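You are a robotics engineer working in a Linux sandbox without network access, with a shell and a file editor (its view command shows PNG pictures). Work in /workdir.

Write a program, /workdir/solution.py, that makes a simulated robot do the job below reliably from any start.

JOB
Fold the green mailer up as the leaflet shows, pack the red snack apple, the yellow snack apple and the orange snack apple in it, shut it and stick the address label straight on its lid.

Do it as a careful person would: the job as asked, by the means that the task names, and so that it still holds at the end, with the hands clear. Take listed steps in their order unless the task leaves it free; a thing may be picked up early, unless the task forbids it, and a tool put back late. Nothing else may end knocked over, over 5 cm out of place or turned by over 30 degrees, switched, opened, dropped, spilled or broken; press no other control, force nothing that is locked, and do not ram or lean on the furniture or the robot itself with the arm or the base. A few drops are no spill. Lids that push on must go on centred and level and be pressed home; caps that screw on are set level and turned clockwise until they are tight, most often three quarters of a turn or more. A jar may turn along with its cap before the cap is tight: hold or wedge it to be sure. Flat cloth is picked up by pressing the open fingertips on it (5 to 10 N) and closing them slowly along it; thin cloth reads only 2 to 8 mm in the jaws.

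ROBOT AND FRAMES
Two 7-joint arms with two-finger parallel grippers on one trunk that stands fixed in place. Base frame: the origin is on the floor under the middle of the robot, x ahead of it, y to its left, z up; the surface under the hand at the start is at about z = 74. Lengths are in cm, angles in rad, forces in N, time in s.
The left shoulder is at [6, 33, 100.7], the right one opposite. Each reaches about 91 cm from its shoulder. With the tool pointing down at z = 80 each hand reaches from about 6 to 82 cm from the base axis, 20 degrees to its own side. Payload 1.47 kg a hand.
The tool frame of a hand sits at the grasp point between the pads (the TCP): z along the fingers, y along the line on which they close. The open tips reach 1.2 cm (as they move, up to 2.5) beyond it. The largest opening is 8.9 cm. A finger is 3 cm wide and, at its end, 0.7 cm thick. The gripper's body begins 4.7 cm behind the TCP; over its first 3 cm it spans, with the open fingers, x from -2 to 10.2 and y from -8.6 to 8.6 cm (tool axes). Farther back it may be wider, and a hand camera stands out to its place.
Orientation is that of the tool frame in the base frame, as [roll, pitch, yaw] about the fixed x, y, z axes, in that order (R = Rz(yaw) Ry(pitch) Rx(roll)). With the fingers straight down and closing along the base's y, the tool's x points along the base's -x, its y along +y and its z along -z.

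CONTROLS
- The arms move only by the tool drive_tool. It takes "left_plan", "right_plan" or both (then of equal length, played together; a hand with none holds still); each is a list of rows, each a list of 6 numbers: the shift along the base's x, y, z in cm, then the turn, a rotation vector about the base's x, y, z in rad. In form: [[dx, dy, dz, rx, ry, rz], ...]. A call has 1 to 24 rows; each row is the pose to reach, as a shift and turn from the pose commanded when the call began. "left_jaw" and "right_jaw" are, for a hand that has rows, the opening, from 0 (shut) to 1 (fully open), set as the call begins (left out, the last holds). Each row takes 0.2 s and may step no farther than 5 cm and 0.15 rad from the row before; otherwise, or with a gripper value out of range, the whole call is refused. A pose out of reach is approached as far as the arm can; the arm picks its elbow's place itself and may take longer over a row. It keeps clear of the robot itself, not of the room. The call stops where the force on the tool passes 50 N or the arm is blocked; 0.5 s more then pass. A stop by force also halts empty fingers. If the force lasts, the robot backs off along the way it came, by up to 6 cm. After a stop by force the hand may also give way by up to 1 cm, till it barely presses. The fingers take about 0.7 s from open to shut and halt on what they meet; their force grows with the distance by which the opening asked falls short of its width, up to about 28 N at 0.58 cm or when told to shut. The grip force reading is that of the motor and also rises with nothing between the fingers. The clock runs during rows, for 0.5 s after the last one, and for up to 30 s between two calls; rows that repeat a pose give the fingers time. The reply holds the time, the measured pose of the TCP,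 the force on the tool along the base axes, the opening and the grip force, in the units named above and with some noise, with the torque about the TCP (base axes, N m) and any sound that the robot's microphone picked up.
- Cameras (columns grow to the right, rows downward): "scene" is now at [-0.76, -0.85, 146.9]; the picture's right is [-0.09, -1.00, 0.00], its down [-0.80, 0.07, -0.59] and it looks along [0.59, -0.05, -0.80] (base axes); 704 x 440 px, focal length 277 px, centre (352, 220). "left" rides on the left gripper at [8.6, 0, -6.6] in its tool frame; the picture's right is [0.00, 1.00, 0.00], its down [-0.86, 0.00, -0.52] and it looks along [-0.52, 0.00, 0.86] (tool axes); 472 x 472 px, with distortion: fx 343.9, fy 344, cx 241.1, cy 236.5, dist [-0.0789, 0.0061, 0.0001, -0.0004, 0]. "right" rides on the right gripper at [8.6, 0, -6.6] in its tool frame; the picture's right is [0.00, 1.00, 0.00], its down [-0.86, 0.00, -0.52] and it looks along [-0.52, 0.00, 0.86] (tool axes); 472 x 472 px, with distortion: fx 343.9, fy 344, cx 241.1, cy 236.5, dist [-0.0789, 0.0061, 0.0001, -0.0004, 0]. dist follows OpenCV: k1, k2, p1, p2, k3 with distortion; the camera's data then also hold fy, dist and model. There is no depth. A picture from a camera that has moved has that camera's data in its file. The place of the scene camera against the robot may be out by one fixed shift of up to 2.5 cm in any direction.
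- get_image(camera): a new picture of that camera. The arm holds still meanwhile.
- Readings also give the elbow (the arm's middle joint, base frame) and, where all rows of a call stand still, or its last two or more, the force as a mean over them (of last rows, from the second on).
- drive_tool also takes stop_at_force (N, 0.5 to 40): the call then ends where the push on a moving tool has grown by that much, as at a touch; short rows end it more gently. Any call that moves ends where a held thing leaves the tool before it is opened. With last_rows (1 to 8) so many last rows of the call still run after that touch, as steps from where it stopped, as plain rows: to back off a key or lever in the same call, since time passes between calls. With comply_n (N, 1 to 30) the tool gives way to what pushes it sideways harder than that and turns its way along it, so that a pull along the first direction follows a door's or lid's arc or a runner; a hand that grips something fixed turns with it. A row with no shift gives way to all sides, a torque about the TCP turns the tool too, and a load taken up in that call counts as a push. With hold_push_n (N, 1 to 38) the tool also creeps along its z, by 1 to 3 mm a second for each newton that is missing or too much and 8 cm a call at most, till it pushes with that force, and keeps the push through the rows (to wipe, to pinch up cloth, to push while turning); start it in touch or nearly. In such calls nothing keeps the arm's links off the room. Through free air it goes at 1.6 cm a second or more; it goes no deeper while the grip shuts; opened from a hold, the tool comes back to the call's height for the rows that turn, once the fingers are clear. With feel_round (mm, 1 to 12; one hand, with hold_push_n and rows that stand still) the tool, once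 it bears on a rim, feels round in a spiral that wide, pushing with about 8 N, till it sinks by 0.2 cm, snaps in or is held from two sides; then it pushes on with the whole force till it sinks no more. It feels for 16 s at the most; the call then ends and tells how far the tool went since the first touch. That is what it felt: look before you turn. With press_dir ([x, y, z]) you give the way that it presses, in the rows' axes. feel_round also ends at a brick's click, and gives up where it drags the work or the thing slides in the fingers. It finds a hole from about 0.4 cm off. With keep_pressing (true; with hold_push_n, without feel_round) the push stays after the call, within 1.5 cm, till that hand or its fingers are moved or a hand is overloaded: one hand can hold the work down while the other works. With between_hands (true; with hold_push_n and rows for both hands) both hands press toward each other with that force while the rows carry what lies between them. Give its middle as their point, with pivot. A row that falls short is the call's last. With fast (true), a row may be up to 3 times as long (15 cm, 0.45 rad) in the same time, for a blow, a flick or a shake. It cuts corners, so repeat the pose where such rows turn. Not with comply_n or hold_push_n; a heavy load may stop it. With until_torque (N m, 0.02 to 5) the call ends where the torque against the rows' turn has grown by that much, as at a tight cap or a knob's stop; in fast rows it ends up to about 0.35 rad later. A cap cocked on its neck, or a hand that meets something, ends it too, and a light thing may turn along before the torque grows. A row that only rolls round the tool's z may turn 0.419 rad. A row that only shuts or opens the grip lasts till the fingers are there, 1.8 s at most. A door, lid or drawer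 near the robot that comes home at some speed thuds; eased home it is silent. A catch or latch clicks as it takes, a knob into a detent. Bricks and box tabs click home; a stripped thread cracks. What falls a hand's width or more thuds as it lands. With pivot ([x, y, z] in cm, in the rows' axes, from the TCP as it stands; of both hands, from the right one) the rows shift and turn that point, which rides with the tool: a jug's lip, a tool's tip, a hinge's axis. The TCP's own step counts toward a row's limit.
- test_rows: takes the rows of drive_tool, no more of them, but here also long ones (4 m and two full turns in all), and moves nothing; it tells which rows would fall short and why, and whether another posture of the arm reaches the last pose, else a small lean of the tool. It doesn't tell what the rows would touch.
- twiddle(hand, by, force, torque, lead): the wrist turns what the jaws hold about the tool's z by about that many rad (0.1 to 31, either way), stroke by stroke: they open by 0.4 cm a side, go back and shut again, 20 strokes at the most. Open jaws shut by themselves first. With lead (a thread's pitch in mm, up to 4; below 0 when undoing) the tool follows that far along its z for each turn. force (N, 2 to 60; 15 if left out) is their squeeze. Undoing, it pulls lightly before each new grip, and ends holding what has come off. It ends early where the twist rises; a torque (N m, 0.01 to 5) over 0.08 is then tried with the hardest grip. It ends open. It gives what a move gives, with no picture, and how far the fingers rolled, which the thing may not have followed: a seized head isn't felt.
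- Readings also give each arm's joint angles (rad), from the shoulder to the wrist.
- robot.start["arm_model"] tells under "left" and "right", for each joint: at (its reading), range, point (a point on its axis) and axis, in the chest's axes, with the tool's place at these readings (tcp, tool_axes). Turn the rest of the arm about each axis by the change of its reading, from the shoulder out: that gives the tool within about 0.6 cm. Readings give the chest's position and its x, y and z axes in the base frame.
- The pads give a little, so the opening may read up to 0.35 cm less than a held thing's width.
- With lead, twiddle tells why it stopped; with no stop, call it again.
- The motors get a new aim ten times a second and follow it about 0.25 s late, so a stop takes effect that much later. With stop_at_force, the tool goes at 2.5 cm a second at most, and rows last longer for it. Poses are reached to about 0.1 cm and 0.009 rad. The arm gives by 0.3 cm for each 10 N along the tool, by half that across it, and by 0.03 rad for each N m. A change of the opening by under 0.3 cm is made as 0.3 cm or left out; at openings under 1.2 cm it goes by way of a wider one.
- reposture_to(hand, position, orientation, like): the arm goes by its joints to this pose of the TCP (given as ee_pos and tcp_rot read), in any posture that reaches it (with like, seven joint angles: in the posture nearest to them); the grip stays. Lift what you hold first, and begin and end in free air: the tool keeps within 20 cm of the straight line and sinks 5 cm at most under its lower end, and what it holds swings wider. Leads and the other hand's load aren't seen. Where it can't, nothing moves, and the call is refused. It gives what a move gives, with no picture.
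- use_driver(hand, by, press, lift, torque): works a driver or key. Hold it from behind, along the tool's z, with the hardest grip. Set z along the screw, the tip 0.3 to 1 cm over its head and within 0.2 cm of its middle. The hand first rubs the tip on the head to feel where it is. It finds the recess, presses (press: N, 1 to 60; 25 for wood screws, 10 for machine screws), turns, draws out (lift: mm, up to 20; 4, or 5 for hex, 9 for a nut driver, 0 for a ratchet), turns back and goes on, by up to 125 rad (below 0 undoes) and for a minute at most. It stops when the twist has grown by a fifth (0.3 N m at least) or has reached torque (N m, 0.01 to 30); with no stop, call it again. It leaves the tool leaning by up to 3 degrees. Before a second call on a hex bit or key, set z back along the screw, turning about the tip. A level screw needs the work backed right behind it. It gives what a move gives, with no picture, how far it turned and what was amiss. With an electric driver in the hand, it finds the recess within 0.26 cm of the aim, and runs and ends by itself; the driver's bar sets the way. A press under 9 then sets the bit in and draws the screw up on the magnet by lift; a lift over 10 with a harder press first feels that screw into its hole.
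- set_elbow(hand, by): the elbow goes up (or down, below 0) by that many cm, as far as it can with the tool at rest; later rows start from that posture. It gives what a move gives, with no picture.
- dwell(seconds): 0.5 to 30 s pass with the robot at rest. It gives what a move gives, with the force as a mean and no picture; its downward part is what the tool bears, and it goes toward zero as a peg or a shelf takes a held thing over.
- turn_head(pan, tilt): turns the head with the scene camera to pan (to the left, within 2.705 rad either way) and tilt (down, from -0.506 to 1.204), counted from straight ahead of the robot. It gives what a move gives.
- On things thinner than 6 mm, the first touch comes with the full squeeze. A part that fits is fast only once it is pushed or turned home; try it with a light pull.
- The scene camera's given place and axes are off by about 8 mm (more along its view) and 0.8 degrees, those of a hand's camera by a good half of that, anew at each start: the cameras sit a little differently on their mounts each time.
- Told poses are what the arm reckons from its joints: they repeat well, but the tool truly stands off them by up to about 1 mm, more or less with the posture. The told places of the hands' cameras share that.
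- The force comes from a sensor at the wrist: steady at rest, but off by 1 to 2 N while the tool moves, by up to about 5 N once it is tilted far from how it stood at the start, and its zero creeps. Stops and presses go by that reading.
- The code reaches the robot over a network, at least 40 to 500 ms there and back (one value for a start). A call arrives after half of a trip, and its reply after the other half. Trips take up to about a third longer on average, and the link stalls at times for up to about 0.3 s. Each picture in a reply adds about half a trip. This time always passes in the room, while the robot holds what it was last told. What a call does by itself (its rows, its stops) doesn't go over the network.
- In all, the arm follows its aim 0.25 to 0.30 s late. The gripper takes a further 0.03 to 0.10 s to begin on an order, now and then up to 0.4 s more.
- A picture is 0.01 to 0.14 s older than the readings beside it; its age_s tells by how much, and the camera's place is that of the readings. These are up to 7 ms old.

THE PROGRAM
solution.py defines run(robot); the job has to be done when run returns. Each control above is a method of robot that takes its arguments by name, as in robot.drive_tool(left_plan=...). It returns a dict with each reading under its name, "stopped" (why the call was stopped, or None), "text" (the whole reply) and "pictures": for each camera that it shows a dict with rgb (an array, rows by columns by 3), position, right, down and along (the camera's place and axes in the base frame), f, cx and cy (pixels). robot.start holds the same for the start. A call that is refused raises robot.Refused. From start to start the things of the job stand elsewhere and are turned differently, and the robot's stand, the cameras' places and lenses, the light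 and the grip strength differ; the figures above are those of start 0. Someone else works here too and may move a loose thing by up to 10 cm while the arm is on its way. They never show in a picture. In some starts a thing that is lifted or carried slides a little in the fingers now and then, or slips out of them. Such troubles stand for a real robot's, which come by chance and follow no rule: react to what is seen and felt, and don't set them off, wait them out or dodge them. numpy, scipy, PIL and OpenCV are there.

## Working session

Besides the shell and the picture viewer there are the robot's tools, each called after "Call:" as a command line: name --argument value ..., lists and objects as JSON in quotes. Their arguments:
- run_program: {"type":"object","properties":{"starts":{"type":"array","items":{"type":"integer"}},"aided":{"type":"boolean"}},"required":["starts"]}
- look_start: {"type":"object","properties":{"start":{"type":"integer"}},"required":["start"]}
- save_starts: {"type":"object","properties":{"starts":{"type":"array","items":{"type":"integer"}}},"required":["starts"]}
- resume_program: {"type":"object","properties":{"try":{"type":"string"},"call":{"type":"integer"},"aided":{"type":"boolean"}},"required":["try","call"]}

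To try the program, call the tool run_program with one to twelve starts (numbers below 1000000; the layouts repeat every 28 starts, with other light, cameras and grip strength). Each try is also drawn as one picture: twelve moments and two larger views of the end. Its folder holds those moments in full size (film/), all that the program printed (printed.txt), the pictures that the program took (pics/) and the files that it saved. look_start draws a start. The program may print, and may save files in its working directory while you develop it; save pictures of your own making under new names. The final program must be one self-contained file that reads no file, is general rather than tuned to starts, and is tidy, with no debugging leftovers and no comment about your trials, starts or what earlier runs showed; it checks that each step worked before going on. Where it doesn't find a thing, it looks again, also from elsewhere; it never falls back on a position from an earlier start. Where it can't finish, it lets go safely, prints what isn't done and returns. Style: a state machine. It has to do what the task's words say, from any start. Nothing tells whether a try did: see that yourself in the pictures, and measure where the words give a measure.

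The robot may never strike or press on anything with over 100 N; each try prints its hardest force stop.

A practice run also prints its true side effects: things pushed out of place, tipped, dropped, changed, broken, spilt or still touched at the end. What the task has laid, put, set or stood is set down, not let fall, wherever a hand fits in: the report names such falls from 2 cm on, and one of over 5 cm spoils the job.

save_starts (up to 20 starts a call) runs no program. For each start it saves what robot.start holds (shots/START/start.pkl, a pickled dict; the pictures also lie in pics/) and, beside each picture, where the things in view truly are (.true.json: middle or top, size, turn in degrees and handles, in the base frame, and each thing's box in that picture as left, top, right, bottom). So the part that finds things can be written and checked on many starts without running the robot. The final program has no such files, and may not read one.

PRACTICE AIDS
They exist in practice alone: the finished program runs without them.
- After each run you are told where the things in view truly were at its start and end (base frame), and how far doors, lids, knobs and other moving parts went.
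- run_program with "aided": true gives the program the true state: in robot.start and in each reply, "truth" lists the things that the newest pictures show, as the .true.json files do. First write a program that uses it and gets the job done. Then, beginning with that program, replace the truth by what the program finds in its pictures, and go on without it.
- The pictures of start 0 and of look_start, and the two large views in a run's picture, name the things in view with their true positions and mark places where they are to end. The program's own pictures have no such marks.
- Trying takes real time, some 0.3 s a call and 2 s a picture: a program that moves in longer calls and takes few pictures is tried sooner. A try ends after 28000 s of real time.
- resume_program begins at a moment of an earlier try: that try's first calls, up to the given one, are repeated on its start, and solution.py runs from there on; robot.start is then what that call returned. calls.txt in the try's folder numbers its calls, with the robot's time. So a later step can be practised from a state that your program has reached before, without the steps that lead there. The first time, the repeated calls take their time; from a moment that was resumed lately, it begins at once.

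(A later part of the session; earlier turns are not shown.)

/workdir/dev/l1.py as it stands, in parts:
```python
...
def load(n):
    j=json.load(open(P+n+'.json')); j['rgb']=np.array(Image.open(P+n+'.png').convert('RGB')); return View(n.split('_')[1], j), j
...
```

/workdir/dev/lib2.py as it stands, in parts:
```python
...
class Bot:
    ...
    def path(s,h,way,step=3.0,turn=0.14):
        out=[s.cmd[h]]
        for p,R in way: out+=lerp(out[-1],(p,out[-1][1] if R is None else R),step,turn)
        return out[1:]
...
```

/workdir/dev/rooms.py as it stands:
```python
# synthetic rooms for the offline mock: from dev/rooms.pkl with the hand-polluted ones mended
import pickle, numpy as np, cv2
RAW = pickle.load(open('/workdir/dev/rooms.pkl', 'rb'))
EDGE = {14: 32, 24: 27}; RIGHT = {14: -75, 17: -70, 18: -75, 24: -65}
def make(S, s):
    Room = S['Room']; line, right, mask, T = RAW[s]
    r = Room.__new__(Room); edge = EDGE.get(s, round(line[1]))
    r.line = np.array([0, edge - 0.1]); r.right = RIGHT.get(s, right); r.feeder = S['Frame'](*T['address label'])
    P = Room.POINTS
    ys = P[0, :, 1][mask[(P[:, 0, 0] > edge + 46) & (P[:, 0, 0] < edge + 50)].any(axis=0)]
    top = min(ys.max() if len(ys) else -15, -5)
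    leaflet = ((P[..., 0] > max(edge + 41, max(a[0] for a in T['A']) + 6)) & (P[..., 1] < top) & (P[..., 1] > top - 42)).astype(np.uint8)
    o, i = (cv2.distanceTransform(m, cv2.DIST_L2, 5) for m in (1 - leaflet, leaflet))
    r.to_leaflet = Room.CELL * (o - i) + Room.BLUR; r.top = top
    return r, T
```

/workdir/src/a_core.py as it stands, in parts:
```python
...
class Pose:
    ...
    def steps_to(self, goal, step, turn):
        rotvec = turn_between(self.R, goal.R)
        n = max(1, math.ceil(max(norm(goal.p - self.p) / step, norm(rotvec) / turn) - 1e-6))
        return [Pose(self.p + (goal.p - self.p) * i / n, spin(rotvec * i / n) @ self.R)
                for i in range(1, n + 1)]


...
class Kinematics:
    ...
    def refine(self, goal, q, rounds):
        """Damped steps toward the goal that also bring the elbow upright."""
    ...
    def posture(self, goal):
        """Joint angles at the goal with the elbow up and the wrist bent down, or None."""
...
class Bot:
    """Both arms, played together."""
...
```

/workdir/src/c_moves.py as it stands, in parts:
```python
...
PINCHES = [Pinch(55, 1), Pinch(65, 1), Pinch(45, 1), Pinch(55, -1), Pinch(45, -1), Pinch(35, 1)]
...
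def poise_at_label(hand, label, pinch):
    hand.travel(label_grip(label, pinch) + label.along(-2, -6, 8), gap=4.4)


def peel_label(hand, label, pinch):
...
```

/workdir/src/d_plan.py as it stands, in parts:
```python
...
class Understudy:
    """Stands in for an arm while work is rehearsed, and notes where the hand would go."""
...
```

```bash
cd /workdir; cat src/b_sight.py
```

```text
# ---------------------------------------------------------------- seeing

class View:
    """One picture with its camera, and the kinds of colour in it."""

    def __init__(self, camera, picture):
        self.camera = camera
        self.position = np.array(picture['position'], float)
        self.axes = np.column_stack([picture[key] for key in ('right', 'down', 'along')])
        self.focal = vec(picture['f'], picture.get('fy', picture['f']))
        self.centre = vec(picture['cx'], picture['cy']) - 0.5
        self.dist = np.array(picture.get('dist', np.zeros(5)), float)
        rgb = cv2.GaussianBlur(np.asarray(picture['rgb'], np.float32), (0, 0), 0.7) + 4
        self.shape = rgb.shape[:2]
        lowest = rgb.min(axis=2)
        grey = lowest > 0.72 * rgb.max(axis=2)
        white = np.median(rgb[grey & (lowest >= np.percentile(lowest[grey], 60))], axis=0)
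        red, green, blue = np.moveaxis(rgb / white, 2, 0)
        low, high = np.minimum(np.minimum(red, green), blue), np.maximum(np.maximum(red, green), blue)
        self.level = red
        self.colours = {
            'card': (green > 1.22 * red) & (blue > 0.58 * green) & (blue < 1.03 * green) & (green > 0.09),
            'pale': (low > 0.45) & (low > 0.76 * high),
            'dark': (high < 0.55) & (green < 1.22 * red) & (blue > 0.9 * green) & (red < 1.25 * green),
            'fruit': (red > 1.55 * blue) & (red > 1.1 * green) & (red > 0.3)}

    def card(self):
        """Where the card shows, without specks and without the leaflet's small drawings of it."""
        _, labels, stats, _ = cv2.connectedComponentsWithStats(self.colours['card'].astype(np.uint8))
        return self.colours['card'] & (stats[:, 4] > 300)[labels]

    def place(self, mounts):
        """The camera's place and axes, corrected for how it sits on its mount."""
        error = np.array([mounts[self.camera, i] for i in range(6)])
        return self.position + self.axes @ error[:3], self.axes @ spin(error[3:])

    def project(self, points, mounts):
        position, R = self.place(mounts)
        local = (points - position) @ R
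        flat = local[..., :2] / np.maximum(local[..., 2:], 0.5)
        r = np.minimum((flat ** 2).sum(axis=-1, keepdims=True), 2.0)
        k1, k2, _, _, k3 = self.dist
        return self.centre + self.focal * flat * (1 + r * (k1 + r * (k2 + r * k3)))

    def rays(self, pixels, mounts):
        position, R = self.place(mounts)
        flat = cv2.undistortPoints(((pixels - self.centre) / self.focal).reshape(-1, 1, 2), np.eye(3),
                                   self.dist * vec(1, 1, 0, 0, 1)).reshape(-1, 2)
        rays = np.c_[flat, np.ones(len(flat))] @ R.T
        return position, rays / np.linalg.norm(rays, axis=1, keepdims=True)

    def chart(self, colour, points, mounts):
        """Whether each of a grid of points shows that colour."""
        return sample(self.colours[colour], self.project(points, mounts)) > 0.5


def sample(image, pixels):
    pixels = np.clip(pixels, -9, 9999).astype(np.float32)
    return cv2.remap(image.astype(np.float32), pixels[..., 0], pixels[..., 1], cv2.INTER_LINEAR)


def grid(xs, ys, z):
    x, y = np.meshgrid(xs, ys, indexing='ij')
    return np.stack([x, y, np.full(x.shape, float(z))], axis=-1)


def mirrored(half):
    return half + [(-x, y) for x, y in half[::-1]]


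def rectangle(x0, x1, y0, y1):
    return [(x0, y0), (x1, y0), (x1, y1), (x0, y1)]


class Sheet:
    """Flat panels joined by hinges. A state gives its x, y and yaw and each hinge's angle."""

    def __init__(self, panels, height, thickness, colour):
        self.panels, self.height, self.thickness, self.colour = panels, height, thickness, colour
        self.corners, self.rims = [], []
        for _, _, _, outline in panels.values():
            corners = np.c_[outline, np.zeros(len(outline))]
            rims = []
            for start, end in zip(corners, np.roll(corners, -1, axis=0)):
                count = max(1, round(norm(end - start) / 0.8))
                rims += [(start + (end - start) * (i + 0.5) / count, unit(end - start)) for i in range(count)]
            self.corners.append(corners)
            self.rims.append(np.array(rims))

    def frames(self, state):
        root = state.get('root', ORIGIN)
        frames = {None: (root.R @ rot(UP, state['yaw']), root.p + root.R @ vec(state['x'], state['y'], self.height))}
        for name, (parent, hinge, outward, _) in self.panels.items():
            R, shift = frames[parent]
            turn, hinge = rot(np.cross(outward, UP), state.get(name, 0)), vec(*hinge, 0)
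            frames[name] = R @ turn, shift + R @ (hinge - turn @ hinge)
        return [frames[name] for name in self.panels]

    def rim(self, state):
        """Points along the panels' edges on both faces, and the edges' directions."""
        frames = self.frames(state)
        points = np.concatenate([rims[:, 0] @ R.T + shift + self.thickness / 2 * vec(-1, 1)[:, None, None] * R[:, 2]
                                 for (R, shift), rims in zip(frames, self.rims)], axis=1)
        return points, np.concatenate([rims[:, 1] @ R.T for (R, _), rims in zip(frames, self.rims)])

    def surface(self, state):
        """Points on the panels' edges and in their middles."""
        return np.concatenate([np.r_[rims[::2, 0], corners.mean(axis=0, keepdims=True)] @ R.T + shift
                               for (R, shift), rims, corners in zip(self.frames(state), self.rims, self.corners)])

    def silhouette(self, state, view):
        mask = np.zeros(view.shape, np.uint8)
        for (R, shift), corners in zip(self.frames(state), self.corners):
            slab = corners @ R.T + shift + self.thickness / 2 * vec(-1, 1)[:, None, None] * R[:, 2]
            pixels = np.clip(view.project(slab.reshape(-1, 3), state), -2000, 2000)
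            cv2.fillConvexPoly(mask, cv2.convexHull((pixels * 8).round().astype(np.int32)), 1, shift=3)
        return mask > 0

    def edges(self, state, view, background, reach):
        """Looks across the silhouette for the sheet's edge. Gives which rim points were met and where."""
        faces, directions = self.rim(state)
        pixels = view.project(faces, state)
        along = view.project(faces[0] + 0.1 * directions, state) - pixels[0]
        across = along[:, ::-1] * vec(1, -1) / (np.linalg.norm(along, axis=1, keepdims=True) + 1e-9)
        normals, index = np.r_[across, -across], np.tile(np.arange(len(across)), 2)
        face = (((pixels[1] - pixels[0])[index] * normals).sum(axis=1) > 0).astype(int)
        start = pixels[face, index]
        covered = sample(self.silhouette(state, view), start[:, None] + normals[:, None] * vec(-2, 2, 4, 6)[:, None])
        keep = (covered[:, 0] > 0.5) & (covered[:, 1:].max(axis=1) < 0.3)
        if not keep.any():
            return np.zeros(0, int), np.zeros(0, int), np.zeros((0, 2)), np.zeros((0, 2))
        face, index, start, normals = face[keep], index[keep], start[keep], normals[keep]
        offsets = np.arange(-reach - 3, reach + 3.1, 0.5)
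        lines = start[:, None] + normals[:, None] * offsets[:, None]
        level = sample(view.level, lines)
        valid = (sample(view.colours[self.colour], lines)[:, :-12] > 0.6) & (
            sample(view.colours[background], lines)[:, 12:] > 0.6)
        slope = np.abs(level[:, 7:-5] - level[:, 5:-7])
        best = (slope * valid / (1 + (offsets[6:-6] / (1.5 * reach)) ** 2)).argmax(axis=1)
        rows, near = np.arange(len(best))[:, None], np.clip(best[:, None] + np.arange(-2, 3), 0, slope.shape[1] - 1)
        weights = slope[rows, near] ** 3 + 1e-12
        found = start + normals * ((offsets[6:-6][near] * weights).sum(axis=1) / weights.sum(axis=1))[:, None]
        met = (valid & (slope > 0.04))[rows[:, 0], best]
        return face[met], index[met], found[met], normals[met]

    def fit(self, state, spreads, views, background='pale', reaches=(14, 8, 4, 3)):
        """Adjusts the values named in spreads to the pictures. Also tells how many rim points agree."""
        names, scale = list(spreads), np.array(list(spreads.values()), float)
        first, change = np.array([state[name] for name in names], float), np.zeros(len(names))

        def adjusted(change):
            return {**state, **dict(zip(names, first + change * scale))}

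        def misses(change):
            trial = adjusted(change)
            faces = self.rim(trial)[0]
            return np.concatenate([((view.project(faces[face, index], trial) - found) * normals).sum(axis=1)
                                   for view, (face, index, found, normals) in zip(views, edges)])

        for reach in reaches:
            edges = [self.edges(adjusted(change), view, background, reach) for view in views]
            miss = misses(change)
            slopes = np.column_stack([misses(change + 0.01 * step) - miss for step in np.eye(len(names))]) / 0.01
            step = np.zeros(len(names))
            for width in np.geomspace(reach, reach / 4, 6):
                weights = 0.3 / (1 + ((miss + slopes @ step) / width) ** 2) ** 2
                step = -np.linalg.solve(slopes.T * weights @ slopes + np.eye(len(names)),
                                        slopes.T * weights @ miss + change)
            change = change + step
        return adjusted(change), int((np.abs(misses(change)) < 1.5).sum())


def mailer_panels():
    """The die-cut blank (X along the box, Y toward its lid): parent, hinge point, way outward, outline."""
    panels = {
        'base': (None, (0, 0), X, rectangle(-10.33, 10.33, -5.9, 5.9)),
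        'front': ('base', (0, -5.9), -Y, rectangle(-10, 10, -12.8, -5.9)),
        'back': ('base', (0, 5.9), Y, rectangle(-10, 10, 5.9, 12.78)),
        'lid': ('back', (0, 12.78), Y, rectangle(-9.2, 9.2, 12.78, 24.27)),
        'tuck': ('lid', (0, 24.27), Y, mirrored([(8.7, 24.27), (8.7, 28.6), (8.4, 29.6), (7.7, 30.3), (6.7, 30.6)]))}
    ear = [(10, 6.1), (15.35, 6.5), (15.35, 11), (13, 12.33), (10, 12.55)]
    wing = [(9.2, 13.05), (11.1, 13.65), (13.2, 15.4), (15.1, 17.9), (15.1, 21.45), (9.2, 23.55)]
    for side in (1, -1):
        for name, parent, hinge, outline in (
                ('outer', 'base', 10.33, rectangle(10.33, 17.23, -5.95, 5.95)),
                ('top', ('outer', side), 17.23, rectangle(17.23, 17.91, -5.95, 5.95)),
                ('inner', ('top', side), 17.91, [(17.91, -5.6), (24.55, -5.25), (24.55, 5.25), (17.91, 5.6)]),
                ('front ear', 'front', 10, [(x, -y) for x, y in ear]),
                ('back ear', 'back', 10, ear),
                ('wing', 'lid', 9.2, wing)):
            panels[name, side] = (parent, (side * hinge, 0), side * X, [(side * x, y) for x, y in outline])
    return panels


MAILER = Sheet(mailer_panels(), TABLE + 0.15, 0.3, 'card')
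FEEDER_TOP = 7.5
LABEL = Sheet({'held': (None, (0, 0), X, rectangle(-5, -1.67, -5, -1.67)),
               'droop': ('held', (0, -1.67), Y, rectangle(-5, -1.67, -1.67, 5)),
               'sag': ('droop', (-1.67, 0), X, rectangle(-1.67, 1.67, -5, 5)),
               'curl': ('sag', (1.67, 0), X, rectangle(1.67, 5, -5, 5))}, TABLE + FEEDER_TOP, 0.02, 'pale')
FEEDER = Sheet({'block': (None, (0, 0), X, rectangle(-6, 6, -2, 8.3))}, TABLE + 3.7, 7.4, 'dark')
APPLE = 2.65


def place_of(state):
    return {key: state[key] for key in ('x', 'y', 'yaw')}


def frame_of(state):
    return Frame(state['x'], state['y'], state['yaw'])


def placed(state, frame):
    return {**state, 'x': frame.x, 'y': frame.y, 'yaw': frame.yaw}


def grown(mask, cells):
    disc = cv2.getStructuringElement(cv2.MORPH_ELLIPSE, (2 * cells + 1, 2 * cells + 1))
    return cv2.dilate(mask.astype(np.uint8), disc) > 0


def largest_patch(mask):
    _, labels, stats, _ = cv2.connectedComponentsWithStats(mask.astype(np.uint8))
    return labels == 1 + stats[1:, 4].argmax() if len(stats) > 1 else mask


def best_match(picture, pattern_at):
    """Slides and turns a pattern over a chart. Gives the score, the cell and the angle of the best place."""
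    best = (-np.inf, None, None)
    for yaw in range(-180, 180, 4):
        scores = cv2.filter2D(picture.astype(np.float32), -1, pattern_at(yaw), borderType=cv2.BORDER_CONSTANT)
        if scores.max() > best[0]:
            best = (scores.max(), np.unravel_index(scores.argmax(), scores.shape), yaw)
    return best


def stamp(outlines, yaw, half, cell):
    """Outlines turned by yaw and drawn about the middle of a small chart."""
    size = round(half / cell)
    chart = np.zeros((2 * size + 1, 2 * size + 1), np.uint8)
    for outline in outlines:
        cells = np.array(outline)[:, :2] @ rot(UP, yaw)[:2, :2].T / cell + size
        cv2.fillPoly(chart, [(cells[:, ::-1] * 8).round().astype(np.int32)], 1, shift=3)
    return chart.astype(np.float32)


def spot_blank(view, mounts):
    """The rough place of the flat blank anywhere on the table, or None."""
    points = grid(np.arange(10, 110), np.arange(-70, 60), TABLE)
    chart = view.chart('card', points, mounts) - 0.5 * view.chart('pale', points, mounts)
    score, cell, yaw = best_match(chart, lambda yaw: stamp(MAILER.corners, yaw, 33, 1))
    return {'x': points[cell][0], 'y': points[cell][1], 'yaw': yaw} if score > 500 else None


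def spot_label(view, mounts):
    """The rough place of the label on its dark feeder, or None."""
    points = grid(np.arange(22, 95, 0.5), np.arange(-25, 70, 0.5), TABLE + FEEDER_TOP)
    dark, pale = view.chart('dark', points, mounts), view.chart('pale', points, mounts)

    def pattern(yaw):
        paper = stamp([rectangle(-4.6, 4.6, -5, 4.6)], yaw, 12, 0.5)
        block = stamp([rectangle(-5.8, 5.8, -1.5, 8)], yaw, 12, 0.5) * (
            1 - stamp([rectangle(-4.9, 4.9, -5, 5)], yaw, 12, 0.5))
        return block / block.sum() - paper / paper.sum()

    score, cell, yaw = best_match(dark.astype(float) - pale, pattern)
    trials = [LABEL.fit({**mounts, 'x': points[cell][0], 'y': points[cell][1], 'yaw': (yaw + turn) % 360 - 180},
                        {'x': 1, 'y': 1, 'yaw': 6}, [view], 'dark', (6, 4, 3))[0] for turn in (0, 90, 180, 270)]

    def likeness(state):
        block = FEEDER.silhouette(state, view) & ~LABEL.silhouette(state, view)
        return view.colours['dark'][block].sum() - view.colours['pale'][block].sum()

    return place_of(max(trials, key=likeness)) if score > 0.9 else None


def feeder_has_left(view, state, arms):
    """Whether the feeder's place shows no feeder, as far as no arm hides it."""
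    block = np.uint8(~grown(~FEEDER.silhouette(state, view) | LABEL.silhouette(state, view), 1))
    for point in np.concatenate([arm.links for arm in arms]):
        depth = (point - view.position) @ view.axes[:, 2]
        if depth > 10:
            cv2.circle(block, view.project(point, state).astype(int).tolist(), int(12 * view.focal[0] / depth), 0, -1)
    return block.sum() > 150 and view.colours['pale'][block > 0].mean() > 0.3


def spot_apples(view, mounts):
    """The middles of the apples that stand on the table, from their round outlines."""
    mask = cv2.morphologyEx(view.colours['fruit'].astype(np.uint8), cv2.MORPH_OPEN, np.ones((3, 3), np.uint8))
    height, apples = TABLE + APPLE, []
    for contour in cv2.findContours(mask, cv2.RETR_EXTERNAL, cv2.CHAIN_APPROX_NONE)[0]:
        blob = cv2.drawContours(np.zeros_like(mask), [contour], 0, 1, -1)
        depth = cv2.distanceTransform(np.pad(blob, 1), cv2.DIST_L2, 5)[1:-1, 1:-1]
        eye, rim = view.rays(contour[:, 0].astype(float), mounts)
        while depth.max() > 4:
            row, column = np.unravel_index(depth.argmax(), depth.shape)
            ray = view.rays(vec(column, row), mounts)[1][0]
            distance = (height - eye[2]) / min(ray[2], -0.05)
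            radius = APPLE * view.focal[0] / distance
            if not 0.65 * radius < depth.max() < 1.5 * radius:
                break
            cv2.circle(depth, (int(column), int(row)), round(1.25 * radius), 0, -1)
            fit = least_squares(lambda xy: np.linalg.norm(np.cross(rim, vec(*xy, height) - eye), axis=1) - APPLE,
                                (eye + distance * ray)[:2], loss='cauchy', f_scale=0.25)
            if (np.abs(fit.fun) < 0.45).sum() > 2.2 * radius and all(norm(fit.x - other) > 3 for other in apples):
                apples.append(fit.x)
    return apples


class Room:
    """What stays where it is: the table's edges, the wall on its right, the leaflet and the label feeder."""

    CELL, BLUR, WALL_GAP = 0.25, 1.5, 7
    POINTS = grid(np.arange(15, 115, CELL), np.arange(-95, 95, CELL), TABLE)

    def __init__(self, view, state, feeder, apples):
        self.feeder = frame_of(feeder)
        xs, ys = self.POINTS[:, 0, 0], self.POINTS[0, :, 1]
        pixels = view.project(self.POINTS, state)
        level = cv2.GaussianBlur(view.level, (0, 0), 0.8)
        plain = view.colours['pale'] & (np.hypot(*np.gradient(level)) < 0.02 * level)
        covered = sample(grown(MAILER.silhouette(state, view) | FEEDER.silhouette({**state, **feeder}, view), 5),
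                         pixels) > 0.5
        for apple in apples:
            covered |= np.linalg.norm(self.POINTS[..., :2] - apple, axis=-1) < 7
        plain = sample(plain, pixels) > 0.5
        top = largest_patch(grown(~grown(~(plain | covered), 4), 4))
        bare = grown(top & plain, 6) & view.chart('pale', self.POINTS, state)
        columns = np.flatnonzero((top & plain).sum(axis=0) > 60)
        front = xs[bare[:, columns].argmax(axis=0)]
        if len(columns) < 200:
            raise Trouble('the table top is not in sight')
        self.line = vec(0, np.percentile(front, 35))
        for width in (3, 1.5, 0.7):
            near = np.abs(front - self.edge(ys[columns])) < width
            self.line = np.polyfit(ys[columns][near], front[near], 1)
        depth = self.POINTS[..., 0] - self.edge(self.POINTS[..., 1])
        self.right = float(np.median(ys[bare[(xs > self.edge(0) + 12) & (xs < self.edge(0) + 36)].argmax(axis=1)]))
        clutter = ~top & (depth > 25) & (depth < 64) & (ys > self.right + 3) & (ys < ys[columns[-1]] - 10)
        leaflet = np.zeros(top.shape, np.uint8)
        cells = cv2.findNonZero(largest_patch(grown(~grown(~clutter, 8), 8)).astype(np.uint8))
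        if cells is not None:
            cv2.fillConvexPoly(leaflet, cv2.convexHull(cells), 1)
        leaflet = np.maximum.accumulate(leaflet)
        outside, inside = (cv2.distanceTransform(mask, cv2.DIST_L2, 5) for mask in (1 - leaflet, leaflet))
        self.to_leaflet = self.CELL * (outside - inside) + self.BLUR

    def edge(self, y):
        """The x of the table's front edge."""
        return np.polyval(self.line, y)

    def on_table(self, place):
        return 0 < place[0] - self.edge(place[1]) < 70 and 0 < place[1] - self.right < 127

    def clearance(self, points):
        """How near the points come to the feeder, the wall or the leaflet, which leans back."""
        beyond = np.abs(self.feeder.local(points) - vec(0, 3.15, 0)) - vec(6, 5.15, FEEDER_TOP)
        height = points[:, 2:] - TABLE
        cells = ((points[:, :2] - height * vec(0.35, 0) - self.POINTS[0, 0, :2]) / self.CELL).astype(int)
        cells = np.clip(cells, 0, np.array(self.to_leaflet.shape) - 1)
        return min(np.linalg.norm(np.maximum(beyond, 0), axis=1).min(), self.to_leaflet[tuple(cells.T)].min(),
                   points[:, 1].min() - self.right + self.WALL_GAP)


class Eyes:
    """The cameras, and what they have shown of the mailer."""

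    CAMERAS = {'scene': 1.0, 'left': 0.6, 'right': 0.6}

    def __init__(self, bot):
        self.bot, self.views, self.shapes, self.loose = bot, [], [], []
        self.state = dict.fromkeys([*MAILER.panels, *itertools.product(self.CAMERAS, range(6))], 0.0)

    @property
    def box(self):
        return frame_of(self.state)

    def view(self, camera):
        return View(camera, self.bot.ask('get_image', camera=camera)['pictures'][camera])

    def calibrate(self, views):
        """Finds the flat blank and the errors of the cameras' mounts together."""
        spreads = {'x': 3, 'y': 3, 'yaw': 5}
        for camera, scale in self.CAMERAS.items():
            spreads.update({(camera, i): scale * spread for i, spread in enumerate((0.6, 0.6, 1.2) + 3 * (0.014,))})
        state, count = MAILER.fit(self.state, spreads, views, reaches=(30, 20, 14, 8, 4, 3, 3))
        if min(MAILER.fit(state, {'x': 0.01}, [view], reaches=(3,))[1] for view in views) < 35:
            raise Trouble('the pictures of the blank do not agree')
        self.state = state

    def stray(self, state):
        """The share of the card near the mailer in the scene picture that lies outside its outline."""
        distance = cv2.distanceTransform(np.uint8(~MAILER.silhouette(state, self.views[0])), cv2.DIST_L2, 3)
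        near = distance[self.views[0].card & (distance < 50)]
        return (near > 3).sum() / max(len(near), 1)

    def foresee(self, *shapes, loose=()):
        """Notes the shapes that the next piece of work may leave, the intended one first."""
        now = {hinge: self.state[hinge] for hinge in MAILER.panels}
        self.shapes, self.loose = [{**now, **shape} for shape in (*shapes, {})], list(loose)

    def track(self, arms, loose=()):
        """Looks with the head and these arms. Finds the mailer's place, the likeliest shape and the loose hinges."""
        self.views = [self.view(camera) for camera in ('scene', *(arm.name for arm in arms))]
        shapes, loose = self.shapes or [{}], list(dict.fromkeys([*self.loose, *loose]))
        spreads = {'x': 1.5, 'y': 1.5, 'yaw': 4, **dict.fromkeys(loose, 6)}

        def fitted(state):
            state = MAILER.fit(state, spreads, self.views, reaches=(14, 8))[0]
            for hinge in loose:
                trials = {turn: {**state, hinge: state[hinge] + turn} for turn in range(-18, 19, 3)}
                state = trials[min(trials, key=lambda turn: self.mismatch(trials[turn]) + 0.0006 * abs(turn))]
            return MAILER.fit(state, spreads, self.views, reaches=(8, 4, 3))

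        def likeliest(state):
            fits = [fitted({**state, **shape}) for shape in shapes]
            return min(fits, key=lambda fit: self.mismatch(fit[0]) - 0.004 * (fit is fits[0]))

        state, count = likeliest(self.state)
        if count < 50 or self.stray(state) > 0.04:
            trials = [MAILER.fit({**state, 'x': self.box.x + dx, 'y': self.box.y + dy, 'yaw': self.box.yaw + turn},
                                 {'x': 5, 'y': 5, 'yaw': 12}, self.views[:1], reaches=(20, 14, 8))[0]
                      for dx, dy, turn in itertools.product((-7, 0, 7), (-7, 0, 7), (-20, 0, 20))]
            state, count = likeliest(min([state, *trials], key=self.mismatch))
        if count < 50 or self.stray(state) > 0.15:
            raise Trouble('the mailer does not look as expected')
        self.state = state
        if arms:
            self.shapes, self.loose = [], []
        return self.box

    def mismatch(self, state):
        """How many pixels of the last pictures speak against a state, as a share of the mailer's own."""
        total = 0
        for view in self.views:
            drawn = MAILER.silhouette(state, view)
            total += ((drawn & view.colours['pale']).sum() + (view.card & ~drawn).sum()) / max(view.card.sum(), 2000)
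        return total
```

```bash
cd /workdir; cat /tmp/bash_jobs.1000/d65d7e166bc5/stdout | tail -60; ps aux | grep mock2 | head -3; cat dev/mock2.py | head -80
```

```text
agent    10820  0.0  0.0   4320  2632 ?        S    17:34   0:00 grep mock2
# whole-job kinematic mock: python3 dev/mock2.py [-v] starts...
import sys, time, pickle, traceback, collections; sys.path.insert(0, 'dev')
import rooms, numpy as np
from scipy.spatial.transform import Rotation
np.set_printoptions(precision=1, suppress=True, linewidth=170)
SRC = ''.join(open(f'src/{n}.py').read() for n in ('a_core', 'b_sight', 'c_moves', 'd_plan', 'e_job'))
VERB = '-v' in sys.argv
def one(s):
    S = {}; exec(compile(SRC, 'sol', 'exec'), S)
    Pose, spin, tb, hp, apart = S['Pose'], S['spin'], S['turn_between'], S['hand_points'], S['apart']
    room, T = rooms.make(S, s); st = pickle.load(open(f'shots/{s}/start.pkl', 'rb')); H = ('left', 'right')
    inside = []; apples = [np.array(a[:2]) for a in T['A']]; warns = collections.OrderedDict(); times = collections.OrderedDict()
    class Mock:
        class Refused(Exception): pass
        def __init__(m):
            m.start = st; m.K = {h: S['Kinematics'](st['arm_model'][h], np.array(st['chest position'])) for h in H}
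            m.P = {h: Pose(st[h + '_ee_pos'], Rotation.from_euler('xyz', st[h + '_tcp_rot']).as_matrix()) for h in H}
            m.q = {h: np.array(st[h + '_joint angles']) for h in H}; m.gap = {h: 8.89 for h in H}; m.t = 0; m.n = 0; m.pics = 0; m.held = {}
        def rep(m):
            d = {'time': round(m.t, 1), 'stopped': None, 'text': ''}
            for h in H: d.update({h + '_ee_pos': m.P[h].p, h + '_tcp_rot': Rotation.from_matrix(m.P[h].R).as_euler('xyz'), h + '_wrist_force': [0, 0, 0], h + '_finger_gap': m.gap[h], h + '_joint angles': m.q[h].copy()})
            return d
        def reposture_to(m, hand, position, orientation, like):
            m.P[hand] = Pose(position, Rotation.from_euler('xyz', orientation).as_matrix()); m.q[hand] = np.array(like); return m.rep()
        def dwell(m, seconds): return m.rep()
        def set_elbow(m, hand, by): return m.rep()
        def drive_tool(m, **kw):
            m.n += 1; P0 = dict(m.P); names = [f.name for f in traceback.extract_stack() if f.filename == 'sol']
            where = '/'.join(n for n in names if n not in ('run', 'play', 'ask', 'move', '<lambda>', 'grip', 'approach', 'ready', 'together'))
            if 'bear' in names: return m.rep()
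            n = max(len(kw.get(h + '_plan', [])) for h in H); assert n <= 24
            def warn(k, v): 
                key = (where, k); warns[key] = min(warns.get(key, 99), v)
            for h in H:
                if h + '_jaw' in kw:
                    g = kw[h + '_jaw'] * 8.89
                    if g == 0:
                        if 'take_apple' in names:
                            i = int(np.argmin([np.linalg.norm(a - m.P[h].p[:2]) for a in apples])); m.held[h] = m.P[h].R.T @ (np.r_[apples.pop(i), 76.65] - m.P[h].p); g = 5.2
                        elif 'grip_lid' in names: g = .3
                        elif 'grip_wing' in names: g = .69
                        elif 'latch_side' in names: g = .93; job.bot.clicks += 1
                    elif h in m.held:
                        a = (m.P[h].p + m.P[h].R @ m.held.pop(h))[:2]
                        if 'park' not in names: inside.append(a)
                        if 'park' in names: apples.append(a); print('     parked', a) if VERB else 0; m.parks = getattr(m, 'parks', 0) + 1
                    m.gap[h] = g
            for i in range(n):
                for h in H:
                    if h + '_plan' not in kw: continue
                    r = np.array(kw[h + '_plan'][i]); p = Pose(P0[h].p + r[:3], spin(r[3:]) @ P0[h].R)
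                    assert np.linalg.norm(p.p - m.P[h].p) <= 5.0001 and np.linalg.norm(tb(m.P[h].R, p.R)) <= .15001, ('row too long', where, i)
                    m.P[h] = p; q, e = m.K[h].refine(p, m.q[h], 5); m.q[h] = q
                    if e > .02: warn(h[0] + ' IK', -e)
                    if '-q' in sys.argv and 'slide' in names and h == 'left': print(m.n, where[-30:], p.p, p.R[:, 0], q, round(e, 3))
                    if q[5] < .1: warn(h[0] + ' J6', q[5])
                    if abs(q[6]) > 2.98: warn(h[0] + ' J7', -abs(q[6]))
                    if abs(q[4]) > 2.9: warn(h[0] + ' J5', -abs(q[4]))
                    pts = hp(p, m.gap[h]); c = m.K[h].chain(q)[1][3:, 1].min() - 7 - room.right + 10
                    if c < 3: warn(h[0] + ' wall', c)
                    c = room.clearance(pts)
                    if c < .8 and 'peel_label' not in names: warn(h[0] + ' room', c)
                    if 'travel' in names and job.room:
                        c = apart(pts, S['MAILER'].surface(job.eyes.state))
                        if c < 1.8: warn(h[0] + ' mailer', c)
                    if apples and 'take_apple' not in names and 'set_apple_down' not in names and 'park' != names[-4]:
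                        c = apart(pts, [(*a, 76.65) for a in apples]) - 2.65
                        if c < .7: warn(h[0] + ' apple', c)
                    low = pts[pts[:, 0] > room.edge(0) - .5]
                    if len(low) and low[:, 2].min() < 73.6: warn(h[0] + ' table', low[:, 2].min() - 74)
                c = apart(*(hp(m.P[h], m.gap[h]) for h in H))
                if c < 4: warn('hands', c); VERB and print('   hands', m.n, i, round(c, 1), where, [job.eyes.box.local(m.P[h].p) for h in H])
                seg = {h: (lambda c: np.r_[np.linspace(c[3], c[4], 8), np.linspace(c[4], c[6], 4), np.linspace(c[6], m.P[h].back(8).p, 4)])(m.K[h].chain(m.q[h])[1]) for h in H}
                c = apart(*seg.values())
                if c < 14: warn('arms', c)
            dt = .2 * n * (2 if 'stop_at_force' in kw else 1) + .8; m.t += dt; times[names[2] if names[2] != '<lambda>' else names[3]] = times.get(names[2] if names[2] != '<lambda>' else names[3], 0) + dt
            return m.rep()
    m = Mock(); E = S['Eyes']; S['Arm'].bear = lambda *a: None
    class V: pass
    def view(self, c): m.pics += 1; return V()
```

```bash
cd /workdir; cat /tmp/bash_jobs.1000/d65d7e166bc5/stdout | tail -40; grep -h cpu /tmp/m0.txt /tmp/m1.txt | sed -E 's/.*(== *[0-9]+).*(cpu.*)/\1 \2/' | tr '\n' ';'
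```

```text
0 parks 3  close(48,-8,-100)  stick/lay_label/dab: hands 3.69  stick/lay_label: hands 3.60 
2 parks 2  close(48,-8,-100)  stick/lay_label/dab: hands 3.69  stick/lay_label: hands 3.60 
4 parks 1  close(48,-8,-100)  stick/lay_label/dab: hands 3.69  stick/lay_label: hands 3.60 
6 parks 2  close(48,-8,-100)  stick/lay_label/dab: hands 3.69  stick/lay_label: hands 3.60 
8 parks 3  close(48,-2,-100)  stick/lay_label/dab: hands 3.60  stick/lay_label: hands 3.44 
10 parks 2  close(48,-8,-100)  stick/lay_label/dab: hands 3.69  stick/lay_label: hands 3.60 
12 parks 2  close(48,-8,-100)  stick/lay_label/dab: hands 3.69  stick/lay_label: hands 3.60 
14 parks 1  close(45,-18,-100)  stick/lay_label/dab: hands 3.86  stick/lay_label: hands 3.71 survey: the label is out of reach 
16 parks 0 
18 parks 3  close(45,-18,-100)  stick/lay_label/dab: hands 3.86  stick/lay_label: hands 3.71 
20 parks 3  close(48,-8,-100)  stick/hover_label/travel/travel: l IK -0.20  stick/lay_label/dab: hands 3.69  stick/lay_label: hands 3.60 
22 parks 3  close(48,-8,-100)  stick/lay_label/dab: hands 3.69  stick/lay_label: hands 3.60 
24 parks 2  close(48,8,-100)  stick/lay_label/dab: hands 3.86  stick/lay_label: hands 3.71 
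26 parks 2  close(48,-8,-100)  stick/lay_label/dab: hands 3.69  stick/lay_label: hands 3.60 
1 parks 1  close(48,-8,-100)  stick/lay_label/dab: hands 3.69  stick/lay_label: hands 3.60 
3 parks 1  close(48,-8,-100)  stick/lay_label/dab: hands 3.69  stick/lay_label: hands 3.60 
5 parks 3  close(48,-6,-100)  stick/lay_label/dab: hands 3.69  stick/lay_label: hands 3.60 
7 parks 2  close(48,-8,-100)  stick/lay_label/dab: hands 3.69  stick/lay_label: hands 3.60 
9 parks 3  close(49,-6,-100)  stick/lay_label/dab: hands 3.69  stick/lay_label: hands 3.60 
11 parks 1  close(48,-8,-100)  stick/lay_label/dab: hands 3.69  stick/lay_label: hands 3.60 
13 parks 2  close(48,-8,-100)  stick/lay_label/dab: hands 3.69  stick/lay_label: hands 3.60 
15 parks 2  close(49,-6,-100)  stick/lay_label/dab: hands 3.69  stick/lay_label: hands 3.60 
17 parks 1  close(48,-8,-100)  stick/lay_label/dab: hands 3.69  stick/lay_label: hands 3.60 
19 parks 2  close(48,-8,-100)  stick/lay_label/dab: hands 3.69  stick/lay_label: hands 3.60 
21 parks 3  close(48,-8,-100)  stick/lay_label/dab: hands 3.69  stick/lay_label: hands 3.60 
23 parks 2  close(48,-8,-100)  stick/lay_label/dab: hands 3.69  stick/lay_label: hands 3.60 
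25 parks 2  close(48,-8,-100)  stick/lay_label/dab: hands 3.69  stick/lay_label: hands 3.60 
27 parks 3  close(48,-8,-100)  stick/lay_label/dab: hands 3.69  stick/lay_label: hands 3.60 

== 0 cpu 46s ;== 2 cpu 48s ;== 4 cpu 57s ;== 6 cpu 57s ;== 8 cpu 25s ;== 10 cpu 59s ;== 12 cpu 57s ;== 14 cpu 38s ;== 16 cpu 7s ;== 18 cpu 43s ;== 20 cpu 55s ;== 22 cpu 61s ;== 24 cpu 35s ;== 26 cpu 63s ;== 1 cpu 49s ;== 3 cpu 56s ;== 5 cpu 39s ;== 7 cpu 56s ;== 9 cpu 40s ;== 11 cpu 57s ;== 13 cpu 53s ;== 15 cpu 41s ;== 17 cpu 55s ;== 19 cpu 56s ;== 21 cpu 59s ;== 23 cpu 57s ;== 25 cpu 60s ;== 27 cpu 59s ;
```

```bash
cd /workdir; cat dev/snap.py; cat dev/rooms.py; cat > /tmp/t16.py <<'EOF'
import sys, pickle; sys.path.insert(0,'dev')
import rooms, numpy as np
np.set_printoptions(precision=2, suppress=True, linewidth=170)
SRC = ''.join(open(f'src/{n}.py').read() for n in ('a_core', 'b_sight', 'c_moves', 'd_plan', 'e_job'))
S = {}; exec(compile(SRC, 'sol', 'exec'), S); globals().update(S)
for s in range(28):
    room, T = rooms.make(S, s); st = pickle.load(open(f'shots/{s}/start.pkl', 'rb'))
    class R: start = st
    bot = Bot(R, None); f = room.feeder
    out=[]
    for pinch in PINCHES:
        hand = Understudy(bot.left)
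        poise_at_label(hand, f, pinch); peel_label(hand, f, pinch)
        K = hand.kinematics; way = hand.ways[0]
        q = K.posture(way[0])
        if q is None: out.append('   none   '); continue
        m3, ms = 9, 9
        for a,b in zip(way[:1]+way, way):
            for p in a.steps_to(b, 6, .25):
                q,e = K.refine(p,q,4); m3=min(m3,q[3]); ms=min(ms, 3.08-q[3], q[5]-.02, *(3.05-np.abs(q[[4,6]])), -e if e>.01 else 9)
        out.append(f'{m3:.2f}/{ms:5.2f}')
    print(s, round(f.x), round(f.y), round(f.yaw), ' | '.join(out))
print(K.limits)
EOF
python3 /tmp/t16.py
```

```text
import pickle, zlib, base64, sys, glob
def snap(run, state): 
    return pickle.loads(zlib.decompress(base64.b64decode(open(sorted(glob.glob(f'/workdir/runs/{run}/snap_*_{state}.txt'))[0]).read())))
def scene(run, state):
    S = snap(run, state); r = Room.__new__(Room); vars(r).update(S['room']); r.feeder = Frame(*S['feeder']); sh = Room.POINTS.shape[:2]
    m = np.unpackbits(S['leaflet'])[:sh[0] * sh[1]].reshape(sh); r.to_leaflet = Room.CELL * (cv2.distanceTransform(1 - m, cv2.DIST_L2, 5) - cv2.distanceTransform(m, cv2.DIST_L2, 5)) + Room.BLUR
    class R: pass
    rb = R(); rb.start = pickle.load(open('/workdir/shots/7/start.pkl', 'rb'))
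    return S, Bot(rb, None), r
exec(''.join(open(f'/workdir/src/{n}.py').read() for n in ('a_core', 'b_sight', 'c_moves', 'd_plan')))
np.set_printoptions(precision=1, suppress=True, linewidth=170)
# synthetic rooms for the offline mock: from dev/rooms.pkl with the hand-polluted ones mended
import pickle, numpy as np, cv2
RAW = pickle.load(open('/workdir/dev/rooms.pkl', 'rb'))
EDGE = {14: 32, 24: 27}; RIGHT = {14: -75, 17: -70, 18: -75, 24: -65}
def make(S, s):
    Room = S['Room']; line, right, mask, T = RAW[s]
    r = Room.__new__(Room); edge = EDGE.get(s, round(line[1]))
    r.line = np.array([0, edge - 0.1]); r.right = RIGHT.get(s, right); r.feeder = S['Frame'](*T['address label'])
    P = Room.POINTS
    ys = P[0, :, 1][mask[(P[:, 0, 0] > edge + 46) & (P[:, 0, 0] < edge + 50)].any(axis=0)]
    top = min(ys.max() if len(ys) else -15, -5)
    leaflet = ((P[..., 0] > max(edge + 41, max(a[0] for a in T['A']) + 6)) & (P[..., 1] < top) & (P[..., 1] > top - 42)).astype(np.uint8)
    o, i = (cv2.distanceTransform(m, cv2.DIST_L2, 5) for m in (1 - leaflet, leaflet))
    r.to_leaflet = Room.CELL * (o - i) + Room.BLUR; r.top = top
    return r, T
0 58 28 -112 1.94/ 0.28 | 1.74/ 0.26 | 2.12/ 0.29 | 1.94/ 1.04 | 2.12/ 0.86 | 2.28/ 0.31
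1 62 31 -116 1.59/ 0.21 | 1.32/ 0.17 | 1.81/ 0.24 | 1.59/ 1.39 | 1.81/ 1.19 | 2.00/ 0.27
2 55 37 -70 2.56/ 0.30 | 2.42/ 0.34 | 2.66/ 0.18 | 2.56/ 0.30 | 2.66/ 0.18 | 2.72/ 0.11
3 48 32 -108 2.24/ 0.39 | 2.06/ 0.39 | 2.40/ 0.37 | 2.24/ 0.76 | 2.40/ 0.61 | 2.55/ 0.35
4 55 29 -95 2.33/ 0.31 | 2.16/ 0.32 | 2.47/ 0.30 | 2.33/ 0.60 | 2.47/ 0.45 | 2.59/ 0.29
5 64 38 -124 0.94/ 0.11 |    none    | 1.31/ 0.18 | 0.94/ 1.85 | 1.31/ 1.62 | 1.58/ 0.24
6 59 23 -61 2.64/ 0.18 | 2.60/ 0.19 | 2.58/ 0.16 | 2.64/ 0.18 | 2.58/ 0.16 | 2.52/-0.10
7 61 35 -94 2.04/ 0.26 | 1.85/ 0.24 | 2.20/ 0.27 | 2.04/ 0.89 | 2.20/ 0.73 | 2.33/ 0.29
8 68 39 -124 0.37/-0.08 |    none    | 1.06/ 0.11 | 0.37/-0.02 | 1.06/ 1.67 | 1.39/ 0.18
9 60 43 -122 1.03/ 0.18 |    none    | 1.35/ 0.24 | 1.03/ 1.87 | 1.36/ 1.59 | 1.61/ 0.29
10 48 33 -81 2.66/ 0.25 | 2.51/ 0.37 | 2.80/ 0.10 | 2.66/ 0.25 | 2.80/ 0.10 | 2.91/-0.05
11 57 28 -81 2.50/ 0.31 | 2.36/ 0.33 | 2.60/ 0.24 | 2.50/ 0.36 | 2.60/ 0.24 | 2.65/ 0.18
12 65 24 -65 2.42/ 0.38 | 2.36/ 0.39 | 2.42/ 0.38 | 2.42/ 0.38 | 2.42/ 0.38 | 2.34/ 0.06
13 57 40 -63 2.57/ 0.27 | 2.44/ 0.34 | 2.65/ 0.18 | 2.56/ 0.27 | 2.65/ 0.18 | 2.68/ 0.14
14 48 24 -77    none    | 2.73/ 0.10 |    none    |    none    |    none    |    none   
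15 60 42 -102 1.73/ 0.24 | 1.49/ 0.21 | 1.93/ 0.26 | 1.73/ 1.25 | 1.93/ 1.06 | 2.11/ 0.29
16 46 29 -68    none    | 2.84/-0.02 |    none    |    none    |    none    |    none   
17 50 28 -124 1.93/ 0.37 | 1.73/ 0.36 | 2.12/ 0.38 | 1.93/ 1.06 | 2.12/ 0.89 | 2.29/ 0.38
18 42 12 -102 2.82/ 0.04 | 2.68/ 0.20 |    none    | 2.82/ 0.04 |    none    |    none   
19 56 33 -73 2.57/ 0.29 | 2.43/ 0.34 | 2.66/ 0.17 | 2.57/ 0.29 | 2.66/ 0.17 | 2.71/ 0.12
20 37 41 -70 2.79/ 0.20 | 2.64/ 0.34 | 2.94/ 0.04 | 2.79/ 0.20 | 2.94/ 0.04 |    none   
21 48 37 -111 2.03/ 0.40 | 1.84/ 0.39 | 2.21/ 0.40 | 2.03/ 0.96 | 2.21/ 0.80 | 2.38/ 0.40
22 39 37 -106 2.32/ 0.48 | 2.17/ 0.49 | 2.47/ 0.47 | 2.32/ 0.67 | 2.47/ 0.52 | 2.61/ 0.37
23 62 35 -88 2.13/ 0.26 | 1.96/ 0.25 | 2.28/ 0.27 | 2.13/ 0.77 | 2.28/ 0.62 | 2.39/ 0.29
24 44 30 -75 2.89/-0.01 | 2.74/ 0.15 |    none    | 2.89/-0.01 |    none    |    none   
25 48 38 -107 2.10/ 0.39 | 1.92/ 0.39 | 2.27/ 0.39 | 2.10/ 0.90 | 2.27/ 0.74 | 2.44/ 0.38
26 67 30 -107 1.65/ 0.17 | 1.41/ 0.13 | 1.86/ 0.20 | 1.65/ 1.27 | 1.86/ 1.08 | 2.02/ 0.23
27 61 36 -95 1.99/ 0.25 | 1.80/ 0.23 | 2.16/ 0.27 | 1.99/ 0.95 | 2.16/ 0.78 | 2.30/ 0.28
[[-3.05  3.05]
 [-2.02  2.06]
 [-3.05  3.05]
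 [-0.05  3.16]
 [-3.05  3.05]
 [-1.66  3.11]
 [-3.05  3.05]]
```

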